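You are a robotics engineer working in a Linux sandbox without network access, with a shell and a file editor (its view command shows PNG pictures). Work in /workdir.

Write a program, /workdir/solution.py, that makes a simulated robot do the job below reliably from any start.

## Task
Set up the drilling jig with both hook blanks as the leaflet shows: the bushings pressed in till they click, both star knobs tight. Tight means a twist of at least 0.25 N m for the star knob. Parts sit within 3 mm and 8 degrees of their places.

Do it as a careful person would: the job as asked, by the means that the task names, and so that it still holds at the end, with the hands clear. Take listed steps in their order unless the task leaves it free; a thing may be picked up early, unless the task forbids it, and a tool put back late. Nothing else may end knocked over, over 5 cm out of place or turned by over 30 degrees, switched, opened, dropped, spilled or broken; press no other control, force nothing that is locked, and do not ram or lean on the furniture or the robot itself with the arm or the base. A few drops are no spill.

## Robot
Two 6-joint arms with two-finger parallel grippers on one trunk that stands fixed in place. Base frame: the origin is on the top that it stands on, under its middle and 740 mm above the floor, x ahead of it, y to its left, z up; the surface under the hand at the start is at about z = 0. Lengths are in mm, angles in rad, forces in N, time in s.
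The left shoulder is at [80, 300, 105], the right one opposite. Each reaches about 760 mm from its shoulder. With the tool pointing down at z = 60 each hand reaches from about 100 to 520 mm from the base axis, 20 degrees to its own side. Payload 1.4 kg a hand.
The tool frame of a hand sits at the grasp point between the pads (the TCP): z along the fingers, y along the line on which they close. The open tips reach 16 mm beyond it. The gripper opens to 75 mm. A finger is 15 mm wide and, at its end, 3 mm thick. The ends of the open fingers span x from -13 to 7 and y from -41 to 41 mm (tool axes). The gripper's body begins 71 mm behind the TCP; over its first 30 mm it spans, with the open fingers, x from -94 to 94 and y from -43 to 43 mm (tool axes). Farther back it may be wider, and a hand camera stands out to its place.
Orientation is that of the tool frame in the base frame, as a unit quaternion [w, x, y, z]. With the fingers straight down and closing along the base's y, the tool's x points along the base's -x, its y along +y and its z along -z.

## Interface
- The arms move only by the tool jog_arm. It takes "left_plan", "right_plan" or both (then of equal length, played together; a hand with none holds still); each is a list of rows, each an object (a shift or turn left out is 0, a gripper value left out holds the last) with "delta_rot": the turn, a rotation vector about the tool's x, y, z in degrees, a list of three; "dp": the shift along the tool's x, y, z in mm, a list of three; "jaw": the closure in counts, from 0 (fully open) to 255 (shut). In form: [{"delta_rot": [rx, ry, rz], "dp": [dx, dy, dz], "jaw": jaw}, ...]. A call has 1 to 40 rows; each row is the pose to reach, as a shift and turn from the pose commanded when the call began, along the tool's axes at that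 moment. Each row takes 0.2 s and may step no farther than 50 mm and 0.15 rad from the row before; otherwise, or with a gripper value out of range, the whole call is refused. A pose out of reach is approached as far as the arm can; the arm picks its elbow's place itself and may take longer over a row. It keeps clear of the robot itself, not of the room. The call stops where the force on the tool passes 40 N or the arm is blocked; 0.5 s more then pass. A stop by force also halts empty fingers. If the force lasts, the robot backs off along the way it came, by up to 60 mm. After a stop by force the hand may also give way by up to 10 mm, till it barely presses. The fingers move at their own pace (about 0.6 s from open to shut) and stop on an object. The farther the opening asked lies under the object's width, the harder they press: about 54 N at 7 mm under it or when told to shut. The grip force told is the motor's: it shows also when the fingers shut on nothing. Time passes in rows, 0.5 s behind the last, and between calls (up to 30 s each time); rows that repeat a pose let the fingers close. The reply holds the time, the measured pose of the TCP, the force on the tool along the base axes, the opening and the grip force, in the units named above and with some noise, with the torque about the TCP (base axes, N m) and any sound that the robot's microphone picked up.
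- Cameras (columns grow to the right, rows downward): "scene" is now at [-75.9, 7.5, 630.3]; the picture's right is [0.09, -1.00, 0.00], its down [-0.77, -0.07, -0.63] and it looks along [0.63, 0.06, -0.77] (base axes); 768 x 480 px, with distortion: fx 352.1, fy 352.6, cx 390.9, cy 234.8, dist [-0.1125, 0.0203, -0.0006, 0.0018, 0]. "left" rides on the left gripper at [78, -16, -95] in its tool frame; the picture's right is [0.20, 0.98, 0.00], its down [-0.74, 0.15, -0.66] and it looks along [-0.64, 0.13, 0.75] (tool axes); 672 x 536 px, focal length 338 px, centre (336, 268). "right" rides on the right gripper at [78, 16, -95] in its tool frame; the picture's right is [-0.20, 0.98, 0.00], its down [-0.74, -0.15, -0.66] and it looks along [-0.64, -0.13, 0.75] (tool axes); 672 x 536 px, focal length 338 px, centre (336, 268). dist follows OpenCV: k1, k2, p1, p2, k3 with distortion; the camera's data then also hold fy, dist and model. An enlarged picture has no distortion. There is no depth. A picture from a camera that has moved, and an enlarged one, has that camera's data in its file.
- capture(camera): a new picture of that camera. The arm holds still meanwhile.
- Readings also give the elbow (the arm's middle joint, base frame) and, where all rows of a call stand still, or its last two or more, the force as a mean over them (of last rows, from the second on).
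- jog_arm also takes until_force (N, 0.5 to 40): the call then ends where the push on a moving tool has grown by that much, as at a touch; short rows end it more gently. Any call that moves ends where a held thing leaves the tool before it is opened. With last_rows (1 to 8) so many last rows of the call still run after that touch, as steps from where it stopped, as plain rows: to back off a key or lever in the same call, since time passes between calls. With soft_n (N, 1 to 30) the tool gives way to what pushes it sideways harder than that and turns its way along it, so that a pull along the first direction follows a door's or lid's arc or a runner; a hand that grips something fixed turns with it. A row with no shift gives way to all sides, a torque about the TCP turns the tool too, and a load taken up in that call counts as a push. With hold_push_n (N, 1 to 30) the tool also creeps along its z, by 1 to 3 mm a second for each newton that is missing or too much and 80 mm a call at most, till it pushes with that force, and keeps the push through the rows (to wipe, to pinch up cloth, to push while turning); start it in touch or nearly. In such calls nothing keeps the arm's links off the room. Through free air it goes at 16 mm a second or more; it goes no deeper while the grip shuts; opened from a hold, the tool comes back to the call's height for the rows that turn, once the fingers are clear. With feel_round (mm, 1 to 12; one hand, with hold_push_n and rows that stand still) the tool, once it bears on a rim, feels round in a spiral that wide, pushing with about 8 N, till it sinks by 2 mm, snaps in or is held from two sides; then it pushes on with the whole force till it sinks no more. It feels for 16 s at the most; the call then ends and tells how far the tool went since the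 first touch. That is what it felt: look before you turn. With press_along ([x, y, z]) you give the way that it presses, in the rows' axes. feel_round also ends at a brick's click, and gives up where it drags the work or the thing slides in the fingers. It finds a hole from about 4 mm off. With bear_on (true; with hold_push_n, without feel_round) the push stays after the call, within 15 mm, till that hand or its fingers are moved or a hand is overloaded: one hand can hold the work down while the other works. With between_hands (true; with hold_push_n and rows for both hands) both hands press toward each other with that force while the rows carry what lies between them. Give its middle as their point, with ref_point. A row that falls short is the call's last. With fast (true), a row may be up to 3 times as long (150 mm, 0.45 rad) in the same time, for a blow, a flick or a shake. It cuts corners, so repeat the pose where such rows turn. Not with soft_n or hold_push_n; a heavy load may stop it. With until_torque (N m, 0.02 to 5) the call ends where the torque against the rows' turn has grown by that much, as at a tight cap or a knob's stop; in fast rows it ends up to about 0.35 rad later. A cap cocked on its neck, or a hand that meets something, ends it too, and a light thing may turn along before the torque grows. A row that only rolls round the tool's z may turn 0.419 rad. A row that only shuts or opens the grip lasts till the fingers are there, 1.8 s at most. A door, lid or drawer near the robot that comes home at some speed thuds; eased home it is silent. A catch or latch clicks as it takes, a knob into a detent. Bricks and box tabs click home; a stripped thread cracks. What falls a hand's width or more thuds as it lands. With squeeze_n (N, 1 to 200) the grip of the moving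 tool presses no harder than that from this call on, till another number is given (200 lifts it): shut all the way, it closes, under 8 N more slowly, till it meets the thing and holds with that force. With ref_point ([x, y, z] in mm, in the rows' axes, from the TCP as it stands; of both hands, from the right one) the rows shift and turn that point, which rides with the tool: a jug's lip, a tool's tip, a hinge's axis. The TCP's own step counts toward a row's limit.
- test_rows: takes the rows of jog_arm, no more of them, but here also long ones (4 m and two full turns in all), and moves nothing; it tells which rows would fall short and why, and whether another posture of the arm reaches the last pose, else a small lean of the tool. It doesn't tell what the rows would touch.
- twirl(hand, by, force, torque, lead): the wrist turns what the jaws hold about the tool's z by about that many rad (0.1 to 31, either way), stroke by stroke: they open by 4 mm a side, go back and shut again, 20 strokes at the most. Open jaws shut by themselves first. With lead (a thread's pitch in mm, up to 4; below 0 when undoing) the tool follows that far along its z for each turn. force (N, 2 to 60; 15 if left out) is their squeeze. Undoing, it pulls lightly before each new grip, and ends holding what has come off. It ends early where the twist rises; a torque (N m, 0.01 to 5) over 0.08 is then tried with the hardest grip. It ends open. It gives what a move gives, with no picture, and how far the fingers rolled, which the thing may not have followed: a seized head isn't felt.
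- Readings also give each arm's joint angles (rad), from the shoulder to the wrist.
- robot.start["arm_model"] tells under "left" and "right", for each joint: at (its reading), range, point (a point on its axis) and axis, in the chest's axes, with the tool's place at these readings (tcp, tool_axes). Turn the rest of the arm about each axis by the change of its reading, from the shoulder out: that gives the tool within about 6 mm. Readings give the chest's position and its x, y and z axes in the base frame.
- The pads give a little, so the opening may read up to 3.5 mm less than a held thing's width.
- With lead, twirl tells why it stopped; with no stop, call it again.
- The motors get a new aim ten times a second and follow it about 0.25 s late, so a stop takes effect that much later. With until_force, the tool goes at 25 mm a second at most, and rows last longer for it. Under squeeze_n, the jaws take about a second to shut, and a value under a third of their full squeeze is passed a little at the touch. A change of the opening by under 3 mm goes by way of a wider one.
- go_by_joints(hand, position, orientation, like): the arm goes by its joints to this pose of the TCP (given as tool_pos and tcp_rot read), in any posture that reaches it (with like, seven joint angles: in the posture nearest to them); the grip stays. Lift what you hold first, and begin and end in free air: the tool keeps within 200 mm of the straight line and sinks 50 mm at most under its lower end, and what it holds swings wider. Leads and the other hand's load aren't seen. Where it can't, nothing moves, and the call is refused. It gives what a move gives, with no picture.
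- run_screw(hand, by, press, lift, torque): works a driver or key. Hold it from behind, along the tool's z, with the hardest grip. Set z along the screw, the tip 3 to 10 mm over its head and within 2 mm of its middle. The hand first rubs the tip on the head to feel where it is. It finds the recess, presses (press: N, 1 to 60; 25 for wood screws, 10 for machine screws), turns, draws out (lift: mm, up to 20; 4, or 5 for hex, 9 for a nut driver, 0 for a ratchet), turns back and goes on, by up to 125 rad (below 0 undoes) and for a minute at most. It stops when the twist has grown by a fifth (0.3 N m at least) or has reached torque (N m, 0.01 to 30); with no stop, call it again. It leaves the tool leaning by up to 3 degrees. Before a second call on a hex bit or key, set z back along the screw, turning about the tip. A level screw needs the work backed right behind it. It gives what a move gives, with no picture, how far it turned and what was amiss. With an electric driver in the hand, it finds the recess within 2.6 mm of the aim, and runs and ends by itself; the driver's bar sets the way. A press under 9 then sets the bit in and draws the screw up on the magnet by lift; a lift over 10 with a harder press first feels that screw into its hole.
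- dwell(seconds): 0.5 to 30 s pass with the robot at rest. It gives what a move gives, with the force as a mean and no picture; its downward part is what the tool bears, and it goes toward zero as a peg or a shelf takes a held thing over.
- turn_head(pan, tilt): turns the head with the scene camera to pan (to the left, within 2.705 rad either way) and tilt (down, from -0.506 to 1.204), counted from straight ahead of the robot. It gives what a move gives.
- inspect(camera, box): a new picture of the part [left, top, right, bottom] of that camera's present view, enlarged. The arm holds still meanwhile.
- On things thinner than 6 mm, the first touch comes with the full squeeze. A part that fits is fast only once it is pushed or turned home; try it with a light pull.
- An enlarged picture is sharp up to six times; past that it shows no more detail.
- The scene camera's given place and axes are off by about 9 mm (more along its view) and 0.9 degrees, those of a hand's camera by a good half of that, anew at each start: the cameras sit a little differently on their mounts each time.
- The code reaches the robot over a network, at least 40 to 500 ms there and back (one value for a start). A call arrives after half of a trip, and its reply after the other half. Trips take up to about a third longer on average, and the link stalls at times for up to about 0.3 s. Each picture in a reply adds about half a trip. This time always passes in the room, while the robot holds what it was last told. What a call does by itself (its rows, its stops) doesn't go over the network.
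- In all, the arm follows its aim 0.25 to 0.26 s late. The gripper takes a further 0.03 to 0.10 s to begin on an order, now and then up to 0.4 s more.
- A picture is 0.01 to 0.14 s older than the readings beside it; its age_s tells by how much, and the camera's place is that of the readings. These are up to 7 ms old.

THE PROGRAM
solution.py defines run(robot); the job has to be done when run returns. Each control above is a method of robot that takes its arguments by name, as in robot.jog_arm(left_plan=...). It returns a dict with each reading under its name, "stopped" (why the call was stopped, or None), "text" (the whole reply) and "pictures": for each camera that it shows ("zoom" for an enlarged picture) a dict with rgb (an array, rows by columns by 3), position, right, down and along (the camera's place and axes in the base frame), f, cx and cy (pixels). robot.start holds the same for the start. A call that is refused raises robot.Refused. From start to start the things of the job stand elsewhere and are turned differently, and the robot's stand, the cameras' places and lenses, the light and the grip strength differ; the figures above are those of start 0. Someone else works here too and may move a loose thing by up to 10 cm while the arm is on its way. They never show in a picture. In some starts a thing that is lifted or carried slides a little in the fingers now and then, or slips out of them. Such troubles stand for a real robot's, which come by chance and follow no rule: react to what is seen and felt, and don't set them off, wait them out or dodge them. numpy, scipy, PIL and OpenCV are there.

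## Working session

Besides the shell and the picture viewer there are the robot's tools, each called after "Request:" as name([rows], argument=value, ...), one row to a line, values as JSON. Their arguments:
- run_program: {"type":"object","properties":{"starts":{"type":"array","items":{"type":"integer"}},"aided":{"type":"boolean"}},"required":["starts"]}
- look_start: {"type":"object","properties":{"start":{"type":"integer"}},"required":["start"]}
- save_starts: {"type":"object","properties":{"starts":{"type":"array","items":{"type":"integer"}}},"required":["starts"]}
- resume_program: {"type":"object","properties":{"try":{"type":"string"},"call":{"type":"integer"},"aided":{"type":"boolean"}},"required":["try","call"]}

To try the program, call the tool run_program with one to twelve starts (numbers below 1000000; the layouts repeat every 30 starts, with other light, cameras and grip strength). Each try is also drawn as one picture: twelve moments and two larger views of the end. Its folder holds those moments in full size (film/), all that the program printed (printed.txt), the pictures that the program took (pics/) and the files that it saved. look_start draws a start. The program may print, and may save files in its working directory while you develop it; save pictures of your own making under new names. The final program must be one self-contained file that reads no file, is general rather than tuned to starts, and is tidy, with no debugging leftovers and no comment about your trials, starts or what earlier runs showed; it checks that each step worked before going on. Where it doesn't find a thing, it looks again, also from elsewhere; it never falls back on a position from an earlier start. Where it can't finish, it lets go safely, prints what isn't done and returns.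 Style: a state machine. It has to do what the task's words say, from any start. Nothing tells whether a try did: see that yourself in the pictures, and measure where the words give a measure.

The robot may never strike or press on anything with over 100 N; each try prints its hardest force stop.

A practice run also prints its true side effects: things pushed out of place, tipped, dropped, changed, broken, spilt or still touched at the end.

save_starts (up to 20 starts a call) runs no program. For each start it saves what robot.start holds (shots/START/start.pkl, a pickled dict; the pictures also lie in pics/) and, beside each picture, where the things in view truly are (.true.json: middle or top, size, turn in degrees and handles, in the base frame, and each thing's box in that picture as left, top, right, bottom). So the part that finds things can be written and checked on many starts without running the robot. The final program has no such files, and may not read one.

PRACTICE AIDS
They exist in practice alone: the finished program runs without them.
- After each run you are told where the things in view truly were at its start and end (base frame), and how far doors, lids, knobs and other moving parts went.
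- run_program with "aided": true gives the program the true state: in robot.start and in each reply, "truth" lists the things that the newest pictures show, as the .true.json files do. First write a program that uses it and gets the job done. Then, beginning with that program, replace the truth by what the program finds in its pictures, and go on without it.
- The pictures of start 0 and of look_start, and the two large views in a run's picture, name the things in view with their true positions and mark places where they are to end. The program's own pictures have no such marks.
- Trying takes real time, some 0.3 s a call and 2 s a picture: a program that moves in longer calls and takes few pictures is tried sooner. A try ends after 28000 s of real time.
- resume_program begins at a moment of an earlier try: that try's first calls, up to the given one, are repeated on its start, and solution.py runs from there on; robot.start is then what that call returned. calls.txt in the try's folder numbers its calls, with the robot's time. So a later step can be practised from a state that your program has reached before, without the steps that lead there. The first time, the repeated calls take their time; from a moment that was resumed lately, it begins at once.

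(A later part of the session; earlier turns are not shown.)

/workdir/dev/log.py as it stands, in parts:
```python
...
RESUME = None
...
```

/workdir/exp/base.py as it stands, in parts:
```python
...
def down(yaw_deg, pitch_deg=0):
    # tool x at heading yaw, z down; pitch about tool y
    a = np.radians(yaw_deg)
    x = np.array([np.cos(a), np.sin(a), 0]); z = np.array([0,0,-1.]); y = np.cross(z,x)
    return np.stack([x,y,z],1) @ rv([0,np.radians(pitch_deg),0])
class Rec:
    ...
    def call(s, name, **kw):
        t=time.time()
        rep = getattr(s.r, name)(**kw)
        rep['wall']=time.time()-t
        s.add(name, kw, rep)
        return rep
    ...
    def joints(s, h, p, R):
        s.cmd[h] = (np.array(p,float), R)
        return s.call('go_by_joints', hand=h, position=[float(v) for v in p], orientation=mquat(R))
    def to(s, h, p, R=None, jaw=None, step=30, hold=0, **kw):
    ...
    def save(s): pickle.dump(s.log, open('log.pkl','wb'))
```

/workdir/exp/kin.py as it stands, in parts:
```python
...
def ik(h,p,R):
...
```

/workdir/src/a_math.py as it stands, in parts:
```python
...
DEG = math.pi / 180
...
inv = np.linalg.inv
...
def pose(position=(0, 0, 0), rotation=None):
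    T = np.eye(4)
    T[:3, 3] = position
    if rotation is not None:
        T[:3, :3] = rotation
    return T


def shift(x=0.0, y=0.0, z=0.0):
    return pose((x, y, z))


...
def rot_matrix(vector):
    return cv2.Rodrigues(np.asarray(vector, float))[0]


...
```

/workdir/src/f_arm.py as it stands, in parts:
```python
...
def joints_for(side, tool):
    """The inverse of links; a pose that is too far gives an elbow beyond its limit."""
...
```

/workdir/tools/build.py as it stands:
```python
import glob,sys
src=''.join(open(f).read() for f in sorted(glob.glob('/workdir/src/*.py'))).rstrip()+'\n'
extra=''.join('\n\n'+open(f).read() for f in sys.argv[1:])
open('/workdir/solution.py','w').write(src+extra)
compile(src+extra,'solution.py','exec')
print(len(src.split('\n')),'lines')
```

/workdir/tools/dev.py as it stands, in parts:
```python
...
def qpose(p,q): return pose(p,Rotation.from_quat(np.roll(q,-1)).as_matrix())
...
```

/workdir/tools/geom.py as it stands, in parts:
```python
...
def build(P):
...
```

```bash
cd /workdir
head -c 14000 runs/007_start8/printed.txt | cut -c1-260
```

```text
== [0] call 0 t0 ORIENT  
    #1 t2.4 jog_a l n9  tool [432.  299.5 276.8] F [1.6, 0.1, 1.2] Tz 0.02 w 75.0 0.0  
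    #2 t4.9 jog_a r n9  tool [ 432.7 -299.7  276.9] F [2.1, -0.2, 1.8] Tz 0.03 w 75.0 0.0  
      fit0 005_zoom.png board sup 0.79 n546 [ 1.87 -0.43 -0.74] [ 0.1  -0.61  0.01] 0.1s
    #6 t9.3 jog_a l n10  tool [-110.16  102.34  148.3 ] F [-1.4, 1.1, -1.7] Tz -0.06 w 75.0 0.0  
      fit1 008_left.png finger 1 sup 0.93 n303 [-4.42 -1.82  6.29] [ 0.02 -0.23  0.38] 0.1s
      fit2 009_left.png board sup 0.76 n772 [-2.74  4.08 -1.31] [-0.31  5.03  3.08] 0.1s
    #9 t12.8 jog_a l n11  tool [-112.22   99.98  150.51] F [-1.5, 1.4, -1.1] Tz 0.06 w 75.0 0.1  
      fit3 011_left.png board sup 0.83 n739 [-0.64  0.49 -0.17] [ 0.25  0.17 -0.16] 0.0s
    #11 t16.7 jog_a l n14  tool [ 65.41 253.02 294.79] F [0.3, 0.9, 0.4] Tz -0.01 w 75.0 0.1  
    #12 t19.6 jog_a r n11  tool [-137.56 -172.47  150.4 ] F [-2.8, -1.8, -2.4] Tz -0.01 w 75.0 0.0  
      fit4 014_right.png finger 1 sup 0.94 n293 [-2.53  1.    2.39] [ 0.23 -0.42  0.12] 0.1s
      fit5 015_right.png board sup 0.65 n658 [ 0.15 -7.37 -0.3 ] [-1.03  1.06 -3.26] 0.2s
    #15 t23.2 jog_a r n11  tool [-140.71 -172.61  148.4 ] F [0.7, 0.1, 0.3] Tz -0.05 w 75.0 0.0  
      fit6 017_right.png board sup 0.73 n711 [-1.22 -0.24  1.07] [-0.15 -0.16  0.43] 0.0s
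    #17 t27.2 jog_a r n15  tool [  71.74 -343.81  283.11] F [-0.3, 0.5, -1.1] Tz -0.01 w 75.0 0.0  
== [1] call 17 t27 SURVEY  
== [2] call 22 t27 CHOOSE  
== [3] call 22 t27 APPROACH nest plate left lean 8 cost 1.9 final True
    #23 t30.7 jog_a l n9  tool [ -3.24 200.37  91.43] F [1.2, 0.4, 1.2] Tz 0.01 w 65.0 0.1  
      fit7 025_left.png board sup 0.83 n356 [-0.52 -0.61  1.24] [-0.17 -0.28 -0.06] 0.1s
      fit8 025_left.png nest plate 0 sup 0.86 n293 [-0.04  0.35 -0.09] [-0.67 -0.19 -0.03] 0.1s
== [4] call 24 t31 GRASP nest plate left lean 8 cost 2.0 final True
    #25 t32.2 jog_a l n2  tool [ -5.08 199.85  54.92] F [2.0, 0.0, 0.9] Tz -0.01 w 65.0 0.0  
      fit9 027_left.png board sup 0.79 n310 [1.45 0.39 0.48] [0.08 0.06 0.48] 0.1s
      fit10 027_left.png nest plate 0 sup 0.88 n337 [0.13 0.25 0.03] [-0.16 -0.02 -0.3 ] 0.1s
    #27 t33.5 jog_a l n1  tool [ -4.34 201.15  53.39] F [-1.2, -0.4, 0.5] Tz 0.02 w 65.0 0.2  
    #28 t34.7 jog_a l n2 {'until_force': 14} tool [ -3.65 201.06  36.77] F [0.6, 0.0, 0.6] Tz 0.01 w 65.0 0.1  
    #29 t35.6 jog_a l n1  tool [ -2.42 199.78  37.87] F [-1.5, 0.6, -0.9] Tz -0.05 w 65.0 0.0  
    #30 t36.4 jog_a l n1  tool [ -3.54 200.8   37.23] F [-1.1, -0.2, 0.5] Tz -0.02 w 65.0 0.1  
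    #31 t38.0 jog_a l n1  tool [ -4.05 200.81  37.33] F [0.2, 0.0, 0.4] Tz 0.01 w 51.0 58.8  
    #32 t39.0 jog_a l n2  tool [ -3.84 201.14  51.08] F [-2.0, 0.8, -1.5] Tz -0.03 w 51.0 58.7  
      fit11 034_left.png board sup 0.76 n292 [-0.25 -0.07 -1.11] [ 0.04 -0.25 -0.3 ] 0.1s
      fit12 034_left.png nest plate 0 sup 0.86 n292 [ 0.97  0.17 -0.18] [-0.29  0.19 -0.02] 0.1s
== [5] call 33 t39 CARRY nest plate 
    #34 t43.0 jog_a l n14  tool [ 17.47   2.54 105.43] F [-4.3, 3.1, -2.6] Tz 0.02 w 51.0 58.8  
    #35 t44.0 jog_a l n2  tool [16.83  3.27 95.59] F [-3.3, 1.7, -2.0] Tz 0.02 w 51.0 59.2  
== [6] call 35 t44 INSERT nest plate 
      fit13 037_left.png board sup 0.96 n463 [1.37 0.52 1.64] [-0.2  -0.4   0.14] 0.1s
      fit14 037_left.png base sup 0.97 n199 [ 0.01 -0.2   0.07] [ 0.07 -0.21  0.11] 0.1s
      fit15 037_left.png nest plate 0 sup 0.99 n288 [-0.11  0.01  0.21] [-0.22 -0.1   0.06] 0.1s
   aim [2.82 0.22 3.57] [ 2.53  0.13 -2.31]
    #37 t45.4 jog_a l n1  tool [18.39  3.19 90.27] F [3.7, -4.3, 1.0] Tz 0.0 w 51.0 58.5  
    #38 t46.2 jog_a l n1  tool [17.88  2.56 91.31] F [3.0, -2.0, -0.2] Tz 0.02 w 51.0 58.5  
    #39 t47.1 jog_a l n1  tool [18.49  2.8  92.15] F [-3.2, 2.5, -1.6] Tz -0.04 w 51.0 58.7  
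      fit16 041_left.png board sup 0.98 n396 [-0.17  0.52 -0.79] [-0.03  0.02  0.14] 0.1s
      fit17 041_left.png base sup 0.98 n136 [-0.14 -0.4  -0.37] [-0.07 -0.16  0.18] 0.1s
      fit18 041_left.png nest plate 0 sup 0.98 n290 [-0.09  0.05  0.08] [ 0.32  0.04 -0.07] 0.1s
   aim [1.54 0.63 2.12] [-1.21  0.55 -1.63]
    #41 t48.4 jog_a l n1  tool [17.35  3.17 90.58] F [4.7, -3.4, 0.7] Tz 0.02 w 51.0 59.0  
    #42 t49.3 jog_a l n1  tool [16.53  2.62 90.37] F [0.1, 0.2, -1.8] Tz -0.03 w 51.0 58.7  
    #43 t50.1 jog_a l n1  tool [17.05  3.17 92.45] F [2.6, -1.2, 1.3] Tz 0.0 w 51.0 59.4  
      fit19 045_left.png board sup 0.98 n461 [ 0.03 -1.33  0.92] [-0.07  0.05 -0.33] 0.1s
      fit20 045_left.png base sup 0.98 n190 [0.02 0.04 0.24] [ 0.06 -0.19 -0.  ] 0.1s
      fit21 045_left.png nest plate 0 sup 0.98 n291 [ 0.    0.01 -0.04] [-0.01  0.01 -0.  ] 0.1s
   aim [1.26 1.98 0.25] [ 0.18 -1.71 -0.01]
    #45 t51.4 jog_a l n1  tool [17.66  1.89 92.8 ] F [-4.3, 2.8, -1.9] Tz 0.06 w 51.0 58.8  
    #46 t52.2 jog_a l n1  tool [16.89  3.33 90.3 ] F [2.6, -1.9, 0.4] Tz 0.05 w 51.0 59.0  
    #47 t53.1 jog_a l n1  tool [18.38  2.02 92.09] F [-4.2, 2.9, -1.8] Tz 0.02 w 51.0 58.6  
      fit22 049_left.png board sup 0.98 n408 [-0.49 -0.08 -0.8 ] [ 0.01  0.06 -0.14] 0.1s
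      fit23 049_left.png base sup 0.97 n140 [-0.06 -0.32 -0.32] [-0.07 -0.13  0.03] 0.1s
      fit24 049_left.png nest plate 0 sup 0.97 n293 [ 0.06 -0.02 -0.05] [0.   0.04 0.  ] 0.1s
   aim [1.98 0.41 1.86] [-1.81  0.37 -1.73]
    #49 t54.3 jog_a l n1  tool [16.68  3.39 89.97] F [2.9, -2.1, 0.4] Tz 0.02 w 51.0 58.9  
    #50 t55.2 jog_a l n1  tool [17.18  3.38 90.95] F [3.1, -2.3, 0.4] Tz 0.02 w 51.0 58.6  
    #51 t56.0 jog_a l n1  tool [16.36  2.34 90.81] F [2.0, -1.0, 0.2] Tz -0.05 w 51.0 59.2  
      fit25 053_left.png board sup 0.97 n460 [-0.02 -0.45  0.84] [ 0.08 -0.09  0.01] 0.1s
      fit26 053_left.png base sup 0.96 n199 [0.03 0.11 0.19] [ 0.09 -0.17 -0.06] 0.1s
      fit27 053_left.png nest plate 0 sup 0.98 n290 [-0.03  0.01  0.02] [ 0.03 -0.02 -0.02] 0.1s
   aim [0.94 0.31 1.86] [ 0.6  -0.23  1.42]
    #53 t57.3 jog_a l n1  tool [17.75  1.15 92.43] F [0.1, 0.7, -0.9] Tz 0.0 w 51.0 58.7  
    #54 t58.2 jog_a l n1  tool [16.97  2.28 92.04] F [3.5, -3.0, -0.2] Tz 0.02 w 51.0 58.4  
    #55 t59.1 jog_a l n1  tool [16.55  2.14 91.92] F [2.0, -1.6, 0.6] Tz 0.03 w 51.0 58.8  
      fit28 057_left.png board sup 0.98 n467 [ 0.58  0.14 -0.31] [ 0.   -0.09  0.08] 0.1s
      fit29 057_left.png base sup 0.99 n203 [ 0.03 -0.04  0.06] [ 0.05 -0.11  0.  ] 0.1s
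      fit30 057_left.png nest plate 0 sup 0.97 n296 [-0.02  0.01  0.02] [ 0.06  0.01 -0.01] 0.1s
   aim [1.04 0.48 0.87] [ 0.93  0.46 -0.76]
    #57 t60.4 jog_a l n1  tool [16.38  2.53 91.9 ] F [-0.1, 0.4, -0.4] Tz 0.07 w 51.0 58.7  
    #58 t61.2 jog_a l n1  tool [16.11  3.45 89.93] F [3.0, -2.8, 0.4] Tz 0.03 w 51.0 59.2  
    #59 t62.0 jog_a l n1  tool [17.88  1.51 92.09] F [2.6, -2.3, 0.7] Tz -0.01 w 51.0 58.6  
    #60 t63.7 jog_a l n4 {'until_force': 10} tool [16.99  2.31 88.87] F [-0.4, -0.5, 1.9] Tz 0.01 w 51.0 59.1 stopped in row 4 (left hand): the force on the tool changed by as much as was asked; the commanded pose now lies on the row's line, as far along as th
      fit31 062_left.png board sup 0.98 n482 [ 0.32  0.65 -0.42] [-0.01  0.01  0.15] 0.1s
      fit32 062_left.png nest plate 0 sup 0.99 n290 [-0.04 -0.02  0.02] [-0.01  0.18  0.02] 0.1s
   in True [ 0.24 -0.84 42.3 ] [-0.42 -1.   41.38]
    #62 t65.1 jog_a l n1  tool [17.27  2.39 92.5 ] F [2.1, -1.1, 0.4] Tz -0.02 w 51.0 58.9  
== [7] call 62 t65 INSERT nest plate 
      fit33 064_left.png board sup 0.96 n423 [0.48 0.55 0.77] [-0.07  0.04 -0.03] 0.1s
      fit34 064_left.png base sup 0.96 n160 [ 0.02 -0.1  -0.1 ] [-0.04 -0.08  0.04] 0.1s
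      fit35 064_left.png nest plate 0 sup 0.99 n288 [ 0.03 -0.01 -0.02] [-0.01  0.   -0.  ] 0.1s
   aim [0.43 0.63 1.3 ] [ 0.05  0.5  -0.35]
    #64 t66.5 jog_a l n1  tool [15.94  3.62 90.15] F [3.3, -2.7, 0.4] Tz 0.05 w 51.0 59.0  
    #65 t67.3 jog_a l n1  tool [16.32  2.59 90.55] F [1.7, -1.1, -0.7] Tz 0.01 w 51.0 58.5  
    #66 t68.2 jog_a l n1  tool [17.82  1.89 91.85] F [-2.3, 2.2, -1.8] Tz 0.0 w 51.0 58.8  
      fit36 068_left.png board sup 0.99 n401 [-0.19 -0.02 -0.3 ] [-0.09  0.04  0.11] 0.1s
      fit37 068_left.png base sup 0.98 n137 [-0.01 -0.08 -0.16] [-0.07 -0.06  0.05] 0.1s
      fit38 068_left.png nest plate 0 sup 0.99 n287 [ 0.02 -0.01 -0.05] [-0.03  0.03  0.01] 0.1s
   aim [1.5  0.53 1.26] [-1.28  0.48 -1.01]
    #68 t69.5 jog_a l n1  tool [16.74  3.06 89.77] F [2.0, -1.5, -0.5] Tz -0.01 w 51.0 58.6  
    #69 t70.3 jog_a l n1  tool [17.12  2.23 90.86] F [-1.4, 1.4, -1.7] Tz 0.0 w 51.0 58.3  
    #70 t71.2 jog_a l n1  tool [17.82  1.82 93.14] F [2.7, -2.1, 0.0] Tz 0.0 w 51.0 58.9  
      fit39 072_left.png board sup 0.99 n386 [0.13 0.05 0.3 ] [ 0.1  -0.09 -0.12] 0.1s
      fit40 072_left.png base sup 0.98 n138 [-0.01  0.03 -0.11] [-0.08 -0.05  0.03] 0.1s
      fit41 072_left.png nest plate 0 sup 0.99 n289 [0.03 0.   0.01] [-0.03  0.02  0.01] 0.1s
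   aim [1.57 0.89 2.27] [-1.05  0.76 -1.81]
    #72 t72.4 jog_a l n1  tool [16.2   2.61 90.95] F [2.3, -1.3, 0.3] Tz -0.02 w 51.0 58.4  
    #73 t73.2 jog_a l n1  tool [16.29  2.48 90.79] F [0.2, -0.4, -0.1] Tz 0.04 w 51.0 58.9  
    #74 t74.1 jog_a l n1  tool [16.67  1.55 91.85] F [-3.3, 1.7, -1.1] Tz 0.03 w 51.0 58.7  
      fit42 076_left.png board sup 0.97 n394 [-0.54 -0.49 -0.76] [0.03 0.06 0.01] 0.1s
      fit43 076_left.png base sup 0.94 n139 [-0.01 -0.09 -0.1 ] [-0.06 -0.05 -0.01] 0.1s
      fit44 076_left.png nest plate 0 sup 0.97 n288 [-0.08  0.01  0.11] [ 0.18 -0.04 -0.04] 0.1s
   aim [0.74 0.56 1.81] [-0.58  0.52 -1.58]
    #76 t75.4 jog_a l n1  tool [15.84  3.57 89.8 ] F [3.0, -2.7, 0.0] Tz 0.02 w 51.0 59.2  
    #77 t76.3 jog_a l n1  tool [16.7   2.1  91.64] F [-2.8, 2.7, -2.1] Tz -0.04 w 51.0 58.6  
    #78 t77.2 jog_a l n1  tool [16.6   1.99 92.04] F [0.8, -1.4, 1.2] Tz -0.03 w 51.0 59.6  
      fit45 080_left.png board sup 0.97 n397 [-0.28 -0.74  0.69] [ 0.08 -0.04 -0.1 ] 0.1s
      fit46 080_left.png base sup 0.94 n138 [-0.01 -0.04 -0.09] [-0.06 -0.04  0.  ] 0.1s
      fit47 080_left.png nest plate 0 sup 0.97 n289 [ 0.01 -0.   -0.02] [-0.03  0.02  0.01] 0.1s
   aim [0.58 0.24 0.68] [-0.33 -0.18 -0.43]
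    #80 t78.5 jog_a l n1  tool [16.69  3.69 90.12] F [1.4, -1.3, 0.5] Tz -0.04 w 51.0 59.3  
    #81 t79.3 jog_a l n1  tool [17.26  1.82 91.51] F [-3.9, 3.7, -1.4] Tz -0.01 w 51.0 58.7  
    #82 t80.3 jog_a l n1  tool [15.97  2.85 90.28] F [-3.5, 2.7, -1.7] Tz 0.01 w 51.0 58.7  
      fit48 084_left.png board sup 0.94 n447 [-0.09  0.66 -0.73] [-0.06  0.23  0.04] 0.1s
      fit49 084_left.png base sup 0.96 n195 [0.07 0.26 0.37] [ 0.11 -0.1  -0.07] 0.1s
      fit50 084_left.png nest plate 0 sup 0.99 n291 [-0.01  0.01 -0.03] [-0.04  0.01  0.  ] 0.1s
   aim [0.77 0.56 0.48] [0.52 0.5  0.25]
    #84 t81.6 jog_a l n1  tool [17.75  1.48 91.88] F [-3.4, 3.1, -1.4] Tz -0.05 w 51.0 59.1  
    #85 t82.5 jog_a l n1  tool [16.17  2.6  90.48] F [3.1, -1.0, 0.7] Tz -0.02 w 51.0 59.2  
    #86 t83.3 jog_a l n1  tool [16.21  4.16 90.65] F [-0.1, -0.4, -1.5] Tz 0.03 w 51.0 58.4  
    #87 t84.5 jog_a l n3 {'until_force': 10} tool [16.5   2.67 84.27] F [1.1, -1.0, 0.6] Tz 0.01 w 51.0 58.3  
      fit51 089_left.png board sup 0.95 n465 [ 0.14 -0.53  0.72] [-0.05 -0.03 -0.19] 0.1s
      fit52 089_left.png nest plate 0 sup 0.97 n295 [ 0.03  0.01 -0.  ] [ 0.07  0.05 -0.03] 0.1s
   in False [ 0.27  0.6  36.54] [-0.57  0.4  36.06]
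    #89 t87.4 jog_a l n7 {'until_force': 10} tool [16.82  3.02 53.86] F [0.9, -0.1, 2.3] Tz 0.0 w 51.0 58.8 stopped in row 7 (left hand): the force on the tool changed by as much as was asked; the commanded pose now lies on the row's line, as far along as the 
    #90 t88.4 jog_a l n1  tool [19.09  2.18 54.43] F [0.8, -0.6, 1.6] Tz -0.04 w 65.0 0.0  
    #91 t89.5 jog_a l n2  tool [16.97  3.8  68.55] F [1.7, -0.5, -0.7] Tz -0.02 w 65.0 0.1  
    #92 t90.3 jog_a l n1  tool [17.32  3.69 94.35] F [-1.8, 1.9, -0.7] Tz 0.01 w 65.0 0.1  
== [8] call 92 t90 CHECK nest plate 
      fit53 094_left.png board sup 0.96 n504 [-0.4  -0.27 -0.17] [-0.   -0.08  0.1 ] 0.1s
      fit54 094_left.png nest plate 0 sup 0.92 n316 [0.31 0.39 0.56] [ 0.02  1.37 -0.27] 0.1s
   check 0.9240506329113924 [0.92 0.52 1.22] [-0.31  0.27 -0.1 ]
== [9] call 93 t90 CHOOSE nest plate 
== [10] call 93 t90 APPROACH left blank left lean -15 cost 2.8 final True
    #94 t95.5 jog_a l n20  tool [-16.65 323.55  92.78] F [3.3, 1.0, 1.3] Tz -0.02 w 37.0 0.1  
      fit55 096_left.png board sup 0.91 n180 [-1.39 -0.5   1.08] [-0.31  0.22  0.14] 0.1s
      fit56 097_zoom.png hook blank 1 sup 0.88 n202 [ 0.57  0.33 -0.77] [-0.09  0.04 -0.36] 0.1s
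== [11] call 96 t96 GRASP left blank left lean -15 cost 2.9 final True
    #97 t97.1 jog_a l n2  tool [-16.42 323.04  59.79] F [-2.7, -0.2, -0.4] Tz 0.03 w 37.0 0.1  
      fit57 099_left.png board sup 0.99 n116 [-0.61 -0.38  0.2 ] [-0.42  0.17 -0.04] 0.1s
      fit58 100_zoom.png hook blank 1 sup 0.87 n216 [-0.75 -0.24  0.06] [-0.08 -0.08  0.05] 0.1s
    #100 t98.5 jog_a l n1  tool [-16.12 323.17  56.74] F [-2.0, -0.9, 0.3] Tz -0.03 w 37.0 0.1  
    #101 t99.3 jog_a l n1  tool [-16.12 323.28  56.86] F [-0.5, 0.2, -1.3] Tz 0.0 w 37.0 0.1  
    #102 t100.2 jog_a l n1  tool [-17.39 322.61  57.3 ] F [1.0, 0.5, -0.9] Tz 0.01 w 37.0 0.0  
    #103 t101.7 jog_a l n3 {'until_force': 14} tool [-17.56 323.69  38.84] F [-2.3, -0.4, 0.3] Tz 0.0 w 37.0 0.0  
    #104 t102.5 jog_a l n1  tool [-16.1  323.44  36.55] F [0.7, 0.0, 0.4] Tz -0.01 w 37.0 0.1  
    #105 t103.3 jog_a l n1  tool [-16.54 323.56  36.34] F [1.2, 0.5, 0.8] Tz 0.01 w 37.0 0.1  
    #106 t104.4 jog_a l n1  tool [-16.43 322.52  36.51] F [-0.9, 0.2, 0.7] Tz -0.04 w 23.0 59.1  
    #107 t105.4 jog_a l n2  tool [-16.64 322.69  54.03] 
```

```bash
cd /workdir && cat > /tmp/t.py <<'E'
exec(open('tools/dev.py').read())
L=pickle.load(open('runs/007_start8/log.pkl','rb'))
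st=pickle.load(open('shots/8/start.pkl','rb'))
stand=shift(60,300,105)
cmd=qpose(st['left_tool_pos'],st['left_tcp_rot']); last=cmd.copy()
J=lambda T:joints_for(1,inv(stand)@T)/DEG
for n,(c,kw,r) in enumerate(L['calls'],1):
    if c=='jog_arm' and 'left_plan' in kw:
        row=kw['left_plan'][-1]; D=pose(row['dp'],rot_matrix(np.array(row['delta_rot'])*DEG))
        now=qpose(r['left_tool_pos'],r['left_tcp_rot'])
        new=cmd@D
        if 34<n<60 or 64<=n<87: print(n,'dcmd',J(new)-J(cmd),'dmeas',J(now)-J(last),'err',J(now)-J(new),'raw',np.delete(r['left_joint angles'],2)/DEG-J(now) if 0 else '')
        cmd=new; last=now
print(L['calls'][59][2]['text'])
E
python /tmp/t.py
```

```text
35 dcmd [-0.09  0.32  2.03 -1.74 -0.09 -0.67] dmeas [-0.01  0.85  0.92 -0.59 -0.02 -0.42] err [ 0.13 -0.17  0.21  0.08  0.23  0.52] raw 
37 dcmd [-0.16 -0.64  1.52 -1.8   0.14 -0.05] dmeas [-0.24 -0.17  1.09 -1.45  0.06 -0.53] err [ 0.05  0.3  -0.22  0.44  0.15  0.04] raw 
38 dcmd [ 0.08 -0.47  0.44 -0.36  0.09  0.47] dmeas [ 0.09 -0.53  0.59 -0.53 -0.04  0.05] err [ 0.07  0.24 -0.06  0.26  0.03 -0.38] raw 
39 dcmd [-0.02  0.06 -0.16  0.18  0.13  0.42] dmeas [-0.12 -0.11 -0.02 -0.12 -0.02  0.47] err [-0.03  0.06  0.08 -0.04 -0.12 -0.33] raw 
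41 dcmd [ 0.18 -0.51  1.2  -0.84  0.36  0.31] dmeas [ 0.13 -0.46  1.28 -0.9   0.35  0.46] err [-0.09  0.11  0.17 -0.09 -0.13 -0.19] raw 
42 dcmd [ 0.06 -0.05 -0.09  0.05  0.01 -0.14] dmeas [0.18 0.02 0.03 0.04 0.13 0.09] err [ 0.03  0.18  0.29 -0.11 -0.01  0.04] raw 
43 dcmd [-0.12 -0.07 -0.12  0.02 -0.12 -0.23] dmeas [-0.16 -0.33  0.02 -0.02 -0.15 -0.05] err [-0.01 -0.08  0.43 -0.15 -0.04  0.22] raw 
45 dcmd [ 0.23  0.32 -0.5   0.24  0.09 -0.33] dmeas [ 0.29  0.38 -0.88  0.38  0.11 -0.27] err [ 0.05 -0.02  0.05 -0.   -0.02  0.27] raw 
46 dcmd [-0.06 -0.05  0.37 -0.14 -0.02 -0.05] dmeas [-0.07 -0.03  0.62 -0.24  0.03 -0.09] err [ 0.04 -0.    0.3  -0.1   0.02  0.23] raw 
47 dcmd [ 0.01 -0.02 -0.25  0.1  -0.05  0.04] dmeas [-0.05  0.17 -0.69  0.19 -0.14 -0.02] err [-0.02  0.19 -0.14 -0.   -0.08  0.17] raw 
49 dcmd [ 0.14 -0.41  1.05 -0.6   0.06  0.05] dmeas [ 0.11 -0.2   1.   -0.36  0.15  0.08] err [-0.04  0.41 -0.19  0.23  0.02  0.2 ] raw 
50 dcmd [ 0.03 -0.22  0.05 -0.24 -0.1  -0.03] dmeas [-0.03 -0.17  0.04 -0.07 -0.02 -0.34] err [-0.1   0.46 -0.21  0.4   0.09 -0.12] raw 
51 dcmd [ 0.06 -0.05  0.01 -0.16 -0.07  0.31] dmeas [ 0.17 -0.27  0.44 -0.43 -0.02  0.18] err [ 0.    0.24  0.22  0.13  0.15 -0.25] raw 
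53 dcmd [ 0.08  0.14 -0.52  0.33  0.29  0.22] dmeas [ 0.11  0.05 -0.64  0.07  0.2   0.46] err [ 0.02  0.15  0.11 -0.14  0.06 -0.01] raw 
54 dcmd [-0.02  0.08  0.12  0.26  0.09 -0.24] dmeas [-0.09 -0.08  0.21  0.12 -0.1  -0.1 ] err [-0.04 -0.01  0.2  -0.28 -0.12  0.13] raw 
55 dcmd [ 0.06  0.16 -0.09  0.14  0.18 -0.14] dmeas [ 0.16  0.15 -0.19  0.24  0.25 -0.02] err [ 0.05 -0.02  0.1  -0.18 -0.06  0.24] raw 
57 dcmd [-0.07 -0.1   0.33 -0.41  0.14 -0.03] dmeas [-0.08  0.13 -0.13  0.12  0.01 -0.09] err [ 0.03  0.2  -0.36  0.35 -0.19  0.18] raw 
58 dcmd [ 0.02 -0.22  0.46 -0.53  0.13  0.06] dmeas [-0.07 -0.35  0.99 -0.75 -0.01 -0.07] err [-0.06  0.08  0.17  0.13 -0.33  0.05] raw 
59 dcmd [ 0.09  0.12 -0.53  0.22  0.14  0.13] dmeas [ 0.08  0.17 -0.76  0.11  0.08  0.11] err [-0.07  0.13 -0.06  0.02 -0.39  0.04] raw 
64 dcmd [-0.2  -0.47  0.8  -0.68 -0.31  0.03] dmeas [-0.21 -0.3   0.82 -0.37 -0.23  0.03] err [ 0.03  0.18 -1.28  1.44 -0.02 -0.07] raw 
65 dcmd [ 0.01 -0.18  0.   -0.31 -0.09 -0.  ] dmeas [ 0.07 -0.14  0.12 -0.33 -0.02  0.01] err [ 0.08  0.22 -1.16  1.42  0.04 -0.06] raw 
66 dcmd [-0.06 -0.04 -0.12  0.02 -0.07 -0.01] dmeas [-0.07  0.06 -0.39 -0.01 -0.03  0.04] err [ 0.07  0.31 -1.43  1.4   0.08 -0.01] raw 
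68 dcmd [-0.02 -0.24  0.6  -0.29 -0.17  0.1 ] dmeas [-0.1  -0.31  1.01 -0.55 -0.22 -0.1 ] err [-0.01  0.25 -1.02  1.14  0.03 -0.22] raw 
69 dcmd [ 0.07  0.05 -0.38  0.25  0.05  0.2 ] dmeas [ 0.09 -0.05 -0.16 -0.04  0.1   0.11] err [ 0.01  0.15 -0.8   0.85  0.07 -0.31] raw 
70 dcmd [-0.01  0.1  -0.23  0.29 -0.05  0.1 ] dmeas [ 0.01 -0.02 -0.47  0.24  0.11  0.27] err [ 0.03  0.03 -1.05  0.79  0.23 -0.14] raw 
72 dcmd [-0.01  0.04  0.35 -0.03 -0.09 -0.26] dmeas [-0.04  0.09  0.28  0.11 -0.2   0.01] err [-0.    0.08 -1.11  0.93  0.12  0.13] raw 
73 dcmd [ 0.03 -0.05  0.07 -0.14  0.11 -0.27] dmeas [ 0.07  0.01  0.04 -0.04  0.12 -0.18] err [ 0.04  0.14 -1.15  1.03  0.13  0.22] raw 
74 dcmd [-0.04 -0.06  0.04 -0.1  -0.01 -0.09] dmeas [ 0.05 -0.02 -0.21 -0.   -0.02  0.07] err [ 0.13  0.17 -1.4   1.13  0.13  0.38] raw 
76 dcmd [ 0.06 -0.24  0.74 -0.53  0.14 -0.04] dmeas [-0.07 -0.16  0.89 -0.35 -0.09 -0.25] err [ 0.    0.26 -1.25  1.31 -0.1   0.16] raw 
77 dcmd [ 0.12 -0.1  -0.12 -0.19  0.23  0.22] dmeas [ 0.2  -0.27  0.02 -0.37  0.3   0.08] err [ 0.08  0.09 -1.12  1.12 -0.03  0.02] raw 
78 dcmd [-0.08  0.18 -0.15  0.19 -0.07  0.14] dmeas [ 0.02 -0.   -0.09  0.09  0.    0.02] err [ 0.18 -0.09 -1.06  1.03  0.04 -0.1 ] raw 
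80 dcmd [ 0.02  0.19 -0.21  0.2  -0.03  0.15] dmeas [-0.14 -0.16  0.52 -0.35 -0.12  0.1 ] err [ 0.01 -0.45 -0.33  0.48 -0.04 -0.14] raw 
81 dcmd [ 0.17  0.35 -0.72  0.54  0.08  0.04] dmeas [ 0.2   0.52 -1.12  0.69  0.14  0.11] err [ 0.04 -0.27 -0.73  0.62  0.01 -0.07] raw 
82 dcmd [-0.03 -0.17  0.39 -0.14 -0.05 -0.07] dmeas [-0.04 -0.04  0.33  0.06 -0.09  0.02] err [ 0.04 -0.14 -0.79  0.81 -0.04  0.02] raw 
84 dcmd [-0.1  -0.13  0.14 -0.12 -0.04 -0.22] dmeas [-0.03  0.34 -0.72  0.26  0.11  0.05] err [ 0.11  0.32 -1.64  1.19  0.12  0.3 ] raw 
85 dcmd [-0.07 -0.45  0.83 -0.36 -0.15 -0.28] dmeas [-0.02 -0.26  0.71 -0.21 -0.1  -0.11] err [ 0.17  0.51 -1.76  1.34  0.17  0.47] raw 
86 dcmd [-0.06 -0.21  0.14 -0.16 -0.05 -0.17] dmeas [-0.24 -0.23  0.3  -0.   -0.23 -0.48] err [-0.01  0.5  -1.61  1.49 -0.02  0.15] raw 
time: 63.7
left_tool_pos: [375.1, 60.8, 84.8]
left_tcp_rot: [0.025, 0.684, 0.726, -0.066]
left_wrist_force: [-0.4, -0.5, 1.9]
left_torque: [-0.02, -0.03, 0.01]
left_gripper_width: 51.0
left_grasp_force: 59.1
left_joint angles: [0.674, 0.574, 0.0, 1.227, 1.302, 1.435, -0.836]
left_elbow: [187.9, 198.0, 326.9]
right_tool_pos: [434.6, -298.4, 277.4]
right_tcp_rot: [0.535, -0.006, 0.845, -0.001]
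right_wrist_force: [0.0, -0.4, -0.4]
right_torque: [0.0, 0.02, 0.02]
right_gripper_width: 75.0
right_grasp_force: 0.1
right_joint angles: [0.003, -0.337, 0.0, 1.885, 0.466, 1.567, -0.01]
right_elbow: [-6.9, -300.1, 354.1]
left joints allow a turn about the tool's z of: [1.222, -2.967]
chest position: [-0.1, -0.1, 105.0]
chest axes: [[1.0, 0.0, 0.0], [0.0, 1.0, 0.0], [0.0, 0.0, 1.0]]
head pan, tilt: [0.0, 0.86]
stopped in row 4 (left hand): the force on the tool changed by as much as was asked; the commanded pose now lies on the row's line, as far along as the tool got
```

```bash
cd /workdir && grep -E "^==|   in |   check" runs/007_start8/printed.txt | cut -c1-200; grep -n "stopped in" runs/007_start8/printed.txt | cut -c1-140 | head -30
```

```text
== [0] call 0 t0 ORIENT  
== [1] call 17 t27 SURVEY  
== [2] call 22 t27 CHOOSE  
== [3] call 22 t27 APPROACH nest plate left lean 8 cost 1.9 final True
== [4] call 24 t31 GRASP nest plate left lean 8 cost 2.0 final True
== [5] call 33 t39 CARRY nest plate 
== [6] call 35 t44 INSERT nest plate 
   in True [ 0.24 -0.84 42.3 ] [-0.42 -1.   41.38]
== [7] call 62 t65 INSERT nest plate 
   in False [ 0.27  0.6  36.54] [-0.57  0.4  36.06]
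== [8] call 92 t90 CHECK nest plate 
   check 0.9240506329113924 [0.92 0.52 1.22] [-0.31  0.27 -0.1 ]
== [9] call 93 t90 CHOOSE nest plate 
== [10] call 93 t90 APPROACH left blank left lean -15 cost 2.8 final True
== [11] call 96 t96 GRASP left blank left lean -15 cost 2.9 final True
== [12] call 109 t105 CARRY left blank 
== [13] call 111 t110 INSERT left blank 
   in False [0.59 0.74 5.69] [0.3  0.56 5.11]
== [14] call 145 t131 INSERT left blank 
   in False [ 0.63 -2.77  8.4 ] [ 0.3  -3.22  7.08]
== [15] call 179 t153 INSERT left blank 
   in True [-1.29 -0.45  8.52] [-1.46 -0.73  7.59]
== [16] call 213 t174 INSERT left blank 
   in True [-0.4  -0.86  8.55] [-0.71 -1.15  7.62]
== [17] call 247 t196 INSERT left blank 
   in True [ 1.35 -0.33 11.48] [ 0.85 -1.47  7.2 ]
== [18] call 281 t218 INSERT left blank 
   in False [ 1.83 -0.49  8.64] [ 1.4  -0.91  7.47]
== [19] call 315 t240 INSERT left blank 
   in False [ 0.38 -0.17  5.1 ] [ 0.19 -0.25  4.67]
== [20] call 348 t261 CHECK left blank 
   check 1.0 [ 1.08 -0.14  0.35] [ 0.14 -0.74 -0.52]
== [21] call 349 t261 CHOOSE left blank 
== [22] call 349 t261 APPROACH right blank left lean -0 cost 1.7 final True
== [23] call 352 t265 GRASP right blank left lean -0 cost 1.8 final True
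== [24] call 366 t276 CARRY right blank 
== [25] call 368 t280 INSERT right blank 
   in False [-0.11  2.2   7.2 ] [-0.41  1.86  6.43]
== [26] call 402 t303 INSERT right blank 
   in True [-0.7   1.07  7.91] [-0.85  0.94  7.27]
== [27] call 423 t316 INSERT right blank 
   in False [-0.45  0.4   6.34] [-0.6   0.3   6.26]
== [28] call 449 t333 INSERT right blank 
   in True [-0.37  0.2   6.8 ] [-0.78  0.03  6.32]
== [29] call 470 t346 INSERT right blank 
   in False [0.08 0.02 5.93] [-0.32 -0.2   5.58]
== [30] call 481 t353 INSERT right blank 
== [31] call 483 t353 RECOVER right blank 
81:    #60 t63.7 jog_a l n4 {'until_force': 10} tool [16.99  2.31 88.87] F [-0.4, -0.5, 1.9] Tz 0.01 w 51.0 59.1 stopped in row 4 (left hand
133:    #89 t87.4 jog_a l n7 {'until_force': 10} tool [16.82  3.02 53.86] F [0.9, -0.1, 2.3] Tz 0.0 w 51.0 58.8 stopped in row 7 (left hand)
302:    #210 t173.2 jog_a l n4 {'until_force': 10} tool [ 8.13 50.68 62.19] F [-1.4, 1.5, 0.4] Tz 0.01 w 23.0 58.9 stopped in row 4 (left ha
350:    #244 t194.8 jog_a l n4 {'until_force': 10} tool [ 8.63 49.3  62.84] F [-2.5, 0.9, -1.2] Tz -0.01 w 23.0 58.8 stopped in row 4 (left 
398:    #278 t216.7 jog_a l n4 {'until_force': 10} tool [ 9.54 49.72 63.3 ] F [-0.4, -0.2, 0.5] Tz 0.03 w 23.0 59.1 stopped in row 4 (left h
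599:    #420 t314.9 jog_a l n4 {'until_force': 10} tool [  9.23 -37.14  63.46] F [-2.5, 3.4, -1.2] Tz 0.03 w 23.0 59.4 stopped in row 4 (lef
668:    #467 t344.8 jog_a l n4 {'until_force': 10} tool [  8.63 -37.66  62.45] F [-1.9, 1.5, -0.4] Tz -0.02 w 23.0 58.9 stopped in row 4 (le
```

```bash
cd /workdir && cat > exp/e4.py <<'E'
np.set_printoptions(precision=2, suppress=True, linewidth=200)
def run(robot):
    r = Rec(robot); h='left'
    R = down(110, 8); p0 = np.array([350., 80, 110])
    r.joints(h, p0, R)
    def rep(tag):
        p,Rm = r.pose(h); c=r.cmd[h]
        print(tag, 'cmd',c[0]-p0,'err',p-c[0],'dq',np.degrees(ik(h,p,Rm)-ik(h,*c)),'F',r.last[h+'_wrist_force'])
    rep('start')
    for k in range(5):
        r.to(h,p0+[0,0,4]); rep('up')
        r.to(h,p0); rep('dn')
    for k in range(12):
        r.to(h,p0+[0.25*(k+1),0,0]); rep('x')
    for k in range(4):
        r.to(h,p0+[0,0,8]); rep('up')
        r.to(h,p0,step=0.8); rep('slow')
    for k in range(3):
        r.to(h,p0); rep('same')
    for k in range(4):
        r.to(h,p0+[0,0,8]); rep('up')
        r.to(h,p0,step=3,hold=4); rep('hold')
    for k in range(4):
        r.to(h,p0+[0,0,8]); rep('up')
        r.to(h,p0,step=3,until_force=10); rep('guard')
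    r.to(h,p0+[0,0,12]); rep('up')
    for k in range(12):
        r.to(h,p0+[0,0,11-k]); rep('z')
    r.call('dwell',seconds=3); rep('dwell')
    r.save()
E
cat exp/base.py exp/kin.py exp/e4.py > solution.py
```

```text
(no output)
```

Request:
run_program(starts=[8], aided=true)

```text
start 8: the program crashed; ended at 0 s after 1 calls; force stops 0; side effects: none; picture: runs/008_start8/film.png
truly, at the start (base frame, mm): red nest plate middle [358.0, 248.0, 23.0], turned 0.0 degrees; guide bar middle [358.0, -132.0, 24.0], turned 0.0 degrees; hook blank middle [234.0, 337.0, 21.0], turned -18.0 degrees; hook blank middle [342.0, 359.0, 21.0], turned -129.0 degrees; drill bushing middle [259.0, -257.0, 20.0], turned 53.0 degrees; star knob middle [325.0, -287.0, 24.0], turned -103.0 degrees; drill bushing middle [200.0, -232.0, 9.0], turned 67.0 degrees; star knob middle [212.0, -45.0, 13.0], turned 136.0 degrees; jig base middle [373.0, 48.0, 41.0], turned -90.0 degrees; jig build board middle [358.0, 48.0, 11.0], turned -90.0 degrees; drilling jig leaflet middle [624.0, 65.0, 133.0], turned -91.0 degrees
truly, at the end (base frame, mm): red nest plate middle [358.0, 248.0, 23.0], turned 0.0 degrees; guide bar middle [358.0, -132.0, 24.0], turned 0.0 degrees; hook blank middle [234.0, 337.0, 21.0], turned -18.0 degrees; hook blank middle [342.0, 359.0, 21.0], turned -129.0 degrees; drill bushing middle [259.0, -257.0, 20.0], turned 53.0 degrees; star knob middle [325.0, -287.0, 24.0], turned -103.0 degrees; drill bushing middle [200.0, -232.0, 9.0], turned 67.0 degrees; star knob middle [212.0, -45.0, 13.0], turned 136.0 degrees; jig base middle [373.0, 48.0, 41.0], turned -90.0 degrees; jig build board middle [358.0, 48.0, 11.0], turned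 -90.0 degrees; drilling jig leaflet middle [624.0, 65.0, 133.0], turned -91.0 degrees
Traceback (most recent call last):
  File "solution.py", line 73, in run
    r.joints(h, p0, R)
    ~~~~~~~~^^^^^^^^^^
  File "solution.py", line 30, in joints
    return s.call('go_by_joints', hand=h, position=[float(v) for v in p], orientation=mquat(R))
           ~~~~~~^^^^^^^^^^^^^^^^^^^^^^^^^^^^^^^^^^^^^^^^^^^^^^^^^^^^^^^^^^^^^^^^^^^^^^^^^^^^^^
  File "solution.py", line 23, in call
    rep = getattr(s.r, name)(**kw)
Refused: it found no way there; nothing moved
```

```bash
cd /workdir && sed -i 's/down(110, 8)/down(110, -12)/' exp/e4.py && cat exp/base.py exp/kin.py exp/e4.py > solution.py && python -c "
exec(open('solution.py').read()); print(ik('left',[350,80,122],down(110,-12)))"
```

```text
[ 0.66  0.33  1.43  1.2   1.46 -0.55]
```

Request:
run_program(starts=[8], aided=true)

```text
start 8: the program ran to its end; ended at 70 s after 64 calls; force stops 0; side effects: none; picture: runs/009_start8/film.png
truly, at the start (base frame, mm): red nest plate middle [358.0, 248.0, 23.0], turned 0.0 degrees; guide bar middle [358.0, -132.0, 24.0], turned 0.0 degrees; hook blank middle [234.0, 337.0, 21.0], turned -18.0 degrees; hook blank middle [342.0, 359.0, 21.0], turned -129.0 degrees; drill bushing middle [259.0, -257.0, 20.0], turned 53.0 degrees; star knob middle [325.0, -287.0, 24.0], turned -103.0 degrees; drill bushing middle [200.0, -232.0, 9.0], turned 67.0 degrees; star knob middle [212.0, -45.0, 13.0], turned 136.0 degrees; jig base middle [373.0, 48.0, 41.0], turned -90.0 degrees; jig build board middle [358.0, 48.0, 11.0], turned -90.0 degrees; drilling jig leaflet middle [624.0, 65.0, 133.0], turned -91.0 degrees
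truly, at the end (base frame, mm): red nest plate middle [358.0, 248.0, 23.0], turned 0.0 degrees; guide bar middle [358.0, -132.0, 24.0], turned 0.0 degrees; hook blank middle [234.0, 337.0, 21.0], turned -18.0 degrees; hook blank middle [342.0, 359.0, 21.0], turned -129.0 degrees; drill bushing middle [259.0, -257.0, 20.0], turned 53.0 degrees; star knob middle [325.0, -287.0, 24.0], turned -103.0 degrees; drill bushing middle [200.0, -232.0, 9.0], turned 67.0 degrees; star knob middle [212.0, -45.0, 13.0], turned 136.0 degrees; jig base middle [373.0, 48.0, 41.0], turned -90.0 degrees; jig build board middle [358.0, 48.0, 11.0], turned -90.0 degrees; drilling jig leaflet middle [624.0, 65.0, 133.0], turned -91.0 degrees
9, -1.9]
hold cmd [0. 0. 0.] err [-0.9 -0.2  1.4] dq [ 0.16 -0.07 -0.22  0.36  0.12  0.05] F [0.2, -0.2, 1.1]
up cmd [0. 0. 8.] err [-0.2 -0.5 -0.4] dq [ 0.14 -0.02  0.11 -0.15  0.13  0.03] F [-0.1, 0.0, -0.6]
hold cmd [0. 0. 0.] err [-1.1  1.3  0.1] dq [ 0.04 -0.19  0.23  0.15  0.22  0.07] F [2.8, -0.9, 1.3]
up cmd [0. 0. 8.] err [ 0.2  0.1 -1.6] dq [ 0.02 -0.13  0.55 -0.57  0.13  0.08] F [-1.0, -0.1, -1.7]
guard cmd [0. 0. 0.] err [-0.9  0.9  0.3] dq [ 0.03 -0.1   0.06  0.23  0.1  -0.03] F [1.9, -0.7, 0.7]
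up cmd [0. 0. 8.] err [ 0.4  0.5 -1. ] dq [-0.05 -0.15  0.43 -0.43  0.12  0.01] F [-1.0, 1.9, -1.7]
guard cmd [0. 0. 0.] err [-1.4  0.5  0.8] dq [ 0.12 -0.15  0.01  0.32  0.11  0.01] F [1.6, 0.5, 0.9]
up cmd [0. 0. 8.] err [ 0.4 -0.4 -0.6] dq [ 0.02 -0.15  0.34 -0.47  0.   -0.06] F [-0.9, 0.7, -0.7]
guard cmd [0. 0. 0.] err [-0.7  1.   0.8] dq [-0.01 -0.08 -0.08  0.35  0.1   0.03] F [0.9, -1.6, 0.9]
up cmd [0. 0. 8.] err [-0.1  0.4 -0.1] dq [ 0.06 -0.22  0.32 -0.26  0.25  0.11] F [1.3, -1.1, 0.0]
guard cmd [0. 0. 0.] err [-0.3  0.2  2.1] dq [ 0.06 -0.   -0.47  0.56  0.12  0.01] F [0.0, -1.0, 1.5]
up cmd [ 0.  0. 12.] err [ 0.4  0.5 -0.2] dq [-0.05 -0.15  0.25 -0.25  0.12  0.01] F [-2.0, 1.9, -1.3]
z cmd [ 0.  0. 11.] err [0.2 0.2 0.7] dq [ 0.01 -0.13  0.02 -0.05  0.13  0.07] F [-3.5, 2.4, -1.8]
z cmd [ 0.  0. 10.] err [0.4 0.3 1.8] dq [-0.02 -0.1  -0.27  0.22  0.12  0.04] F [-0.5, -0.5, 0.1]
z cmd [0. 0. 9.] err [-0.7  0.9  0.8] dq [ 0.01 -0.06 -0.11  0.37  0.1  -0.04] F [1.5, -0.4, 1.1]
z cmd [0. 0. 8.] err [-0.4  0.5  1.5] dq [ 0.02 -0.05 -0.27  0.39  0.11  0.07] F [-0.5, 0.4, 0.6]
z cmd [0. 0. 7.] err [-0.5  0.3  1.7] dq [ 0.06 -0.04 -0.33  0.44  0.12  0.1 ] F [0.5, 0.2, 0.3]
z cmd [0. 0. 6.] err [-0.4  0.3  1.6] dq [ 0.05 -0.03 -0.33  0.42  0.12  0.09] F [0.0, -0.4, 1.3]
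z cmd [0. 0. 5.] err [-0.7  0.   0.9] dq [ 0.12  0.06 -0.28  0.41  0.11  0.  ] F [0.7, -1.2, 1.4]
z cmd [0. 0. 4.] err [-0.4 -0.2  1.6] dq [ 0.12  0.03 -0.4   0.44  0.11  0.  ] F [1.1, -0.1, 1.3]
z cmd [0. 0. 3.] err [-0.3  0.4  0.5] dq [ 0.03  0.08 -0.23  0.34  0.1  -0.02] F [0.5, -0.5, 1.2]
z cmd [0. 0. 2.] err [-1.   0.4  0.2] dq [ 0.1  -0.05  0.02  0.22  0.12  0.04] F [1.8, -1.0, 1.8]
z cmd [0. 0. 1.] err [-0.9  0.2  0.7] dq [ 0.11 -0.   -0.16  0.35  0.12  0.06] F [0.9, -0.7, 0.8]
z cmd [0. 0. 0.] err [-1.1  0.9 -0.4] dq [ 0.04 -0.02  0.12  0.22  0.1  -0.02] F [0.9, 0.1, -0.3]
dwell cmd [0. 0. 0.] err [-1.2  0.9 -0.4] dq [ 0.05 -0.04  0.14  0.21  0.1  -0.01] F [0.6, -1.3, 0.1]
```

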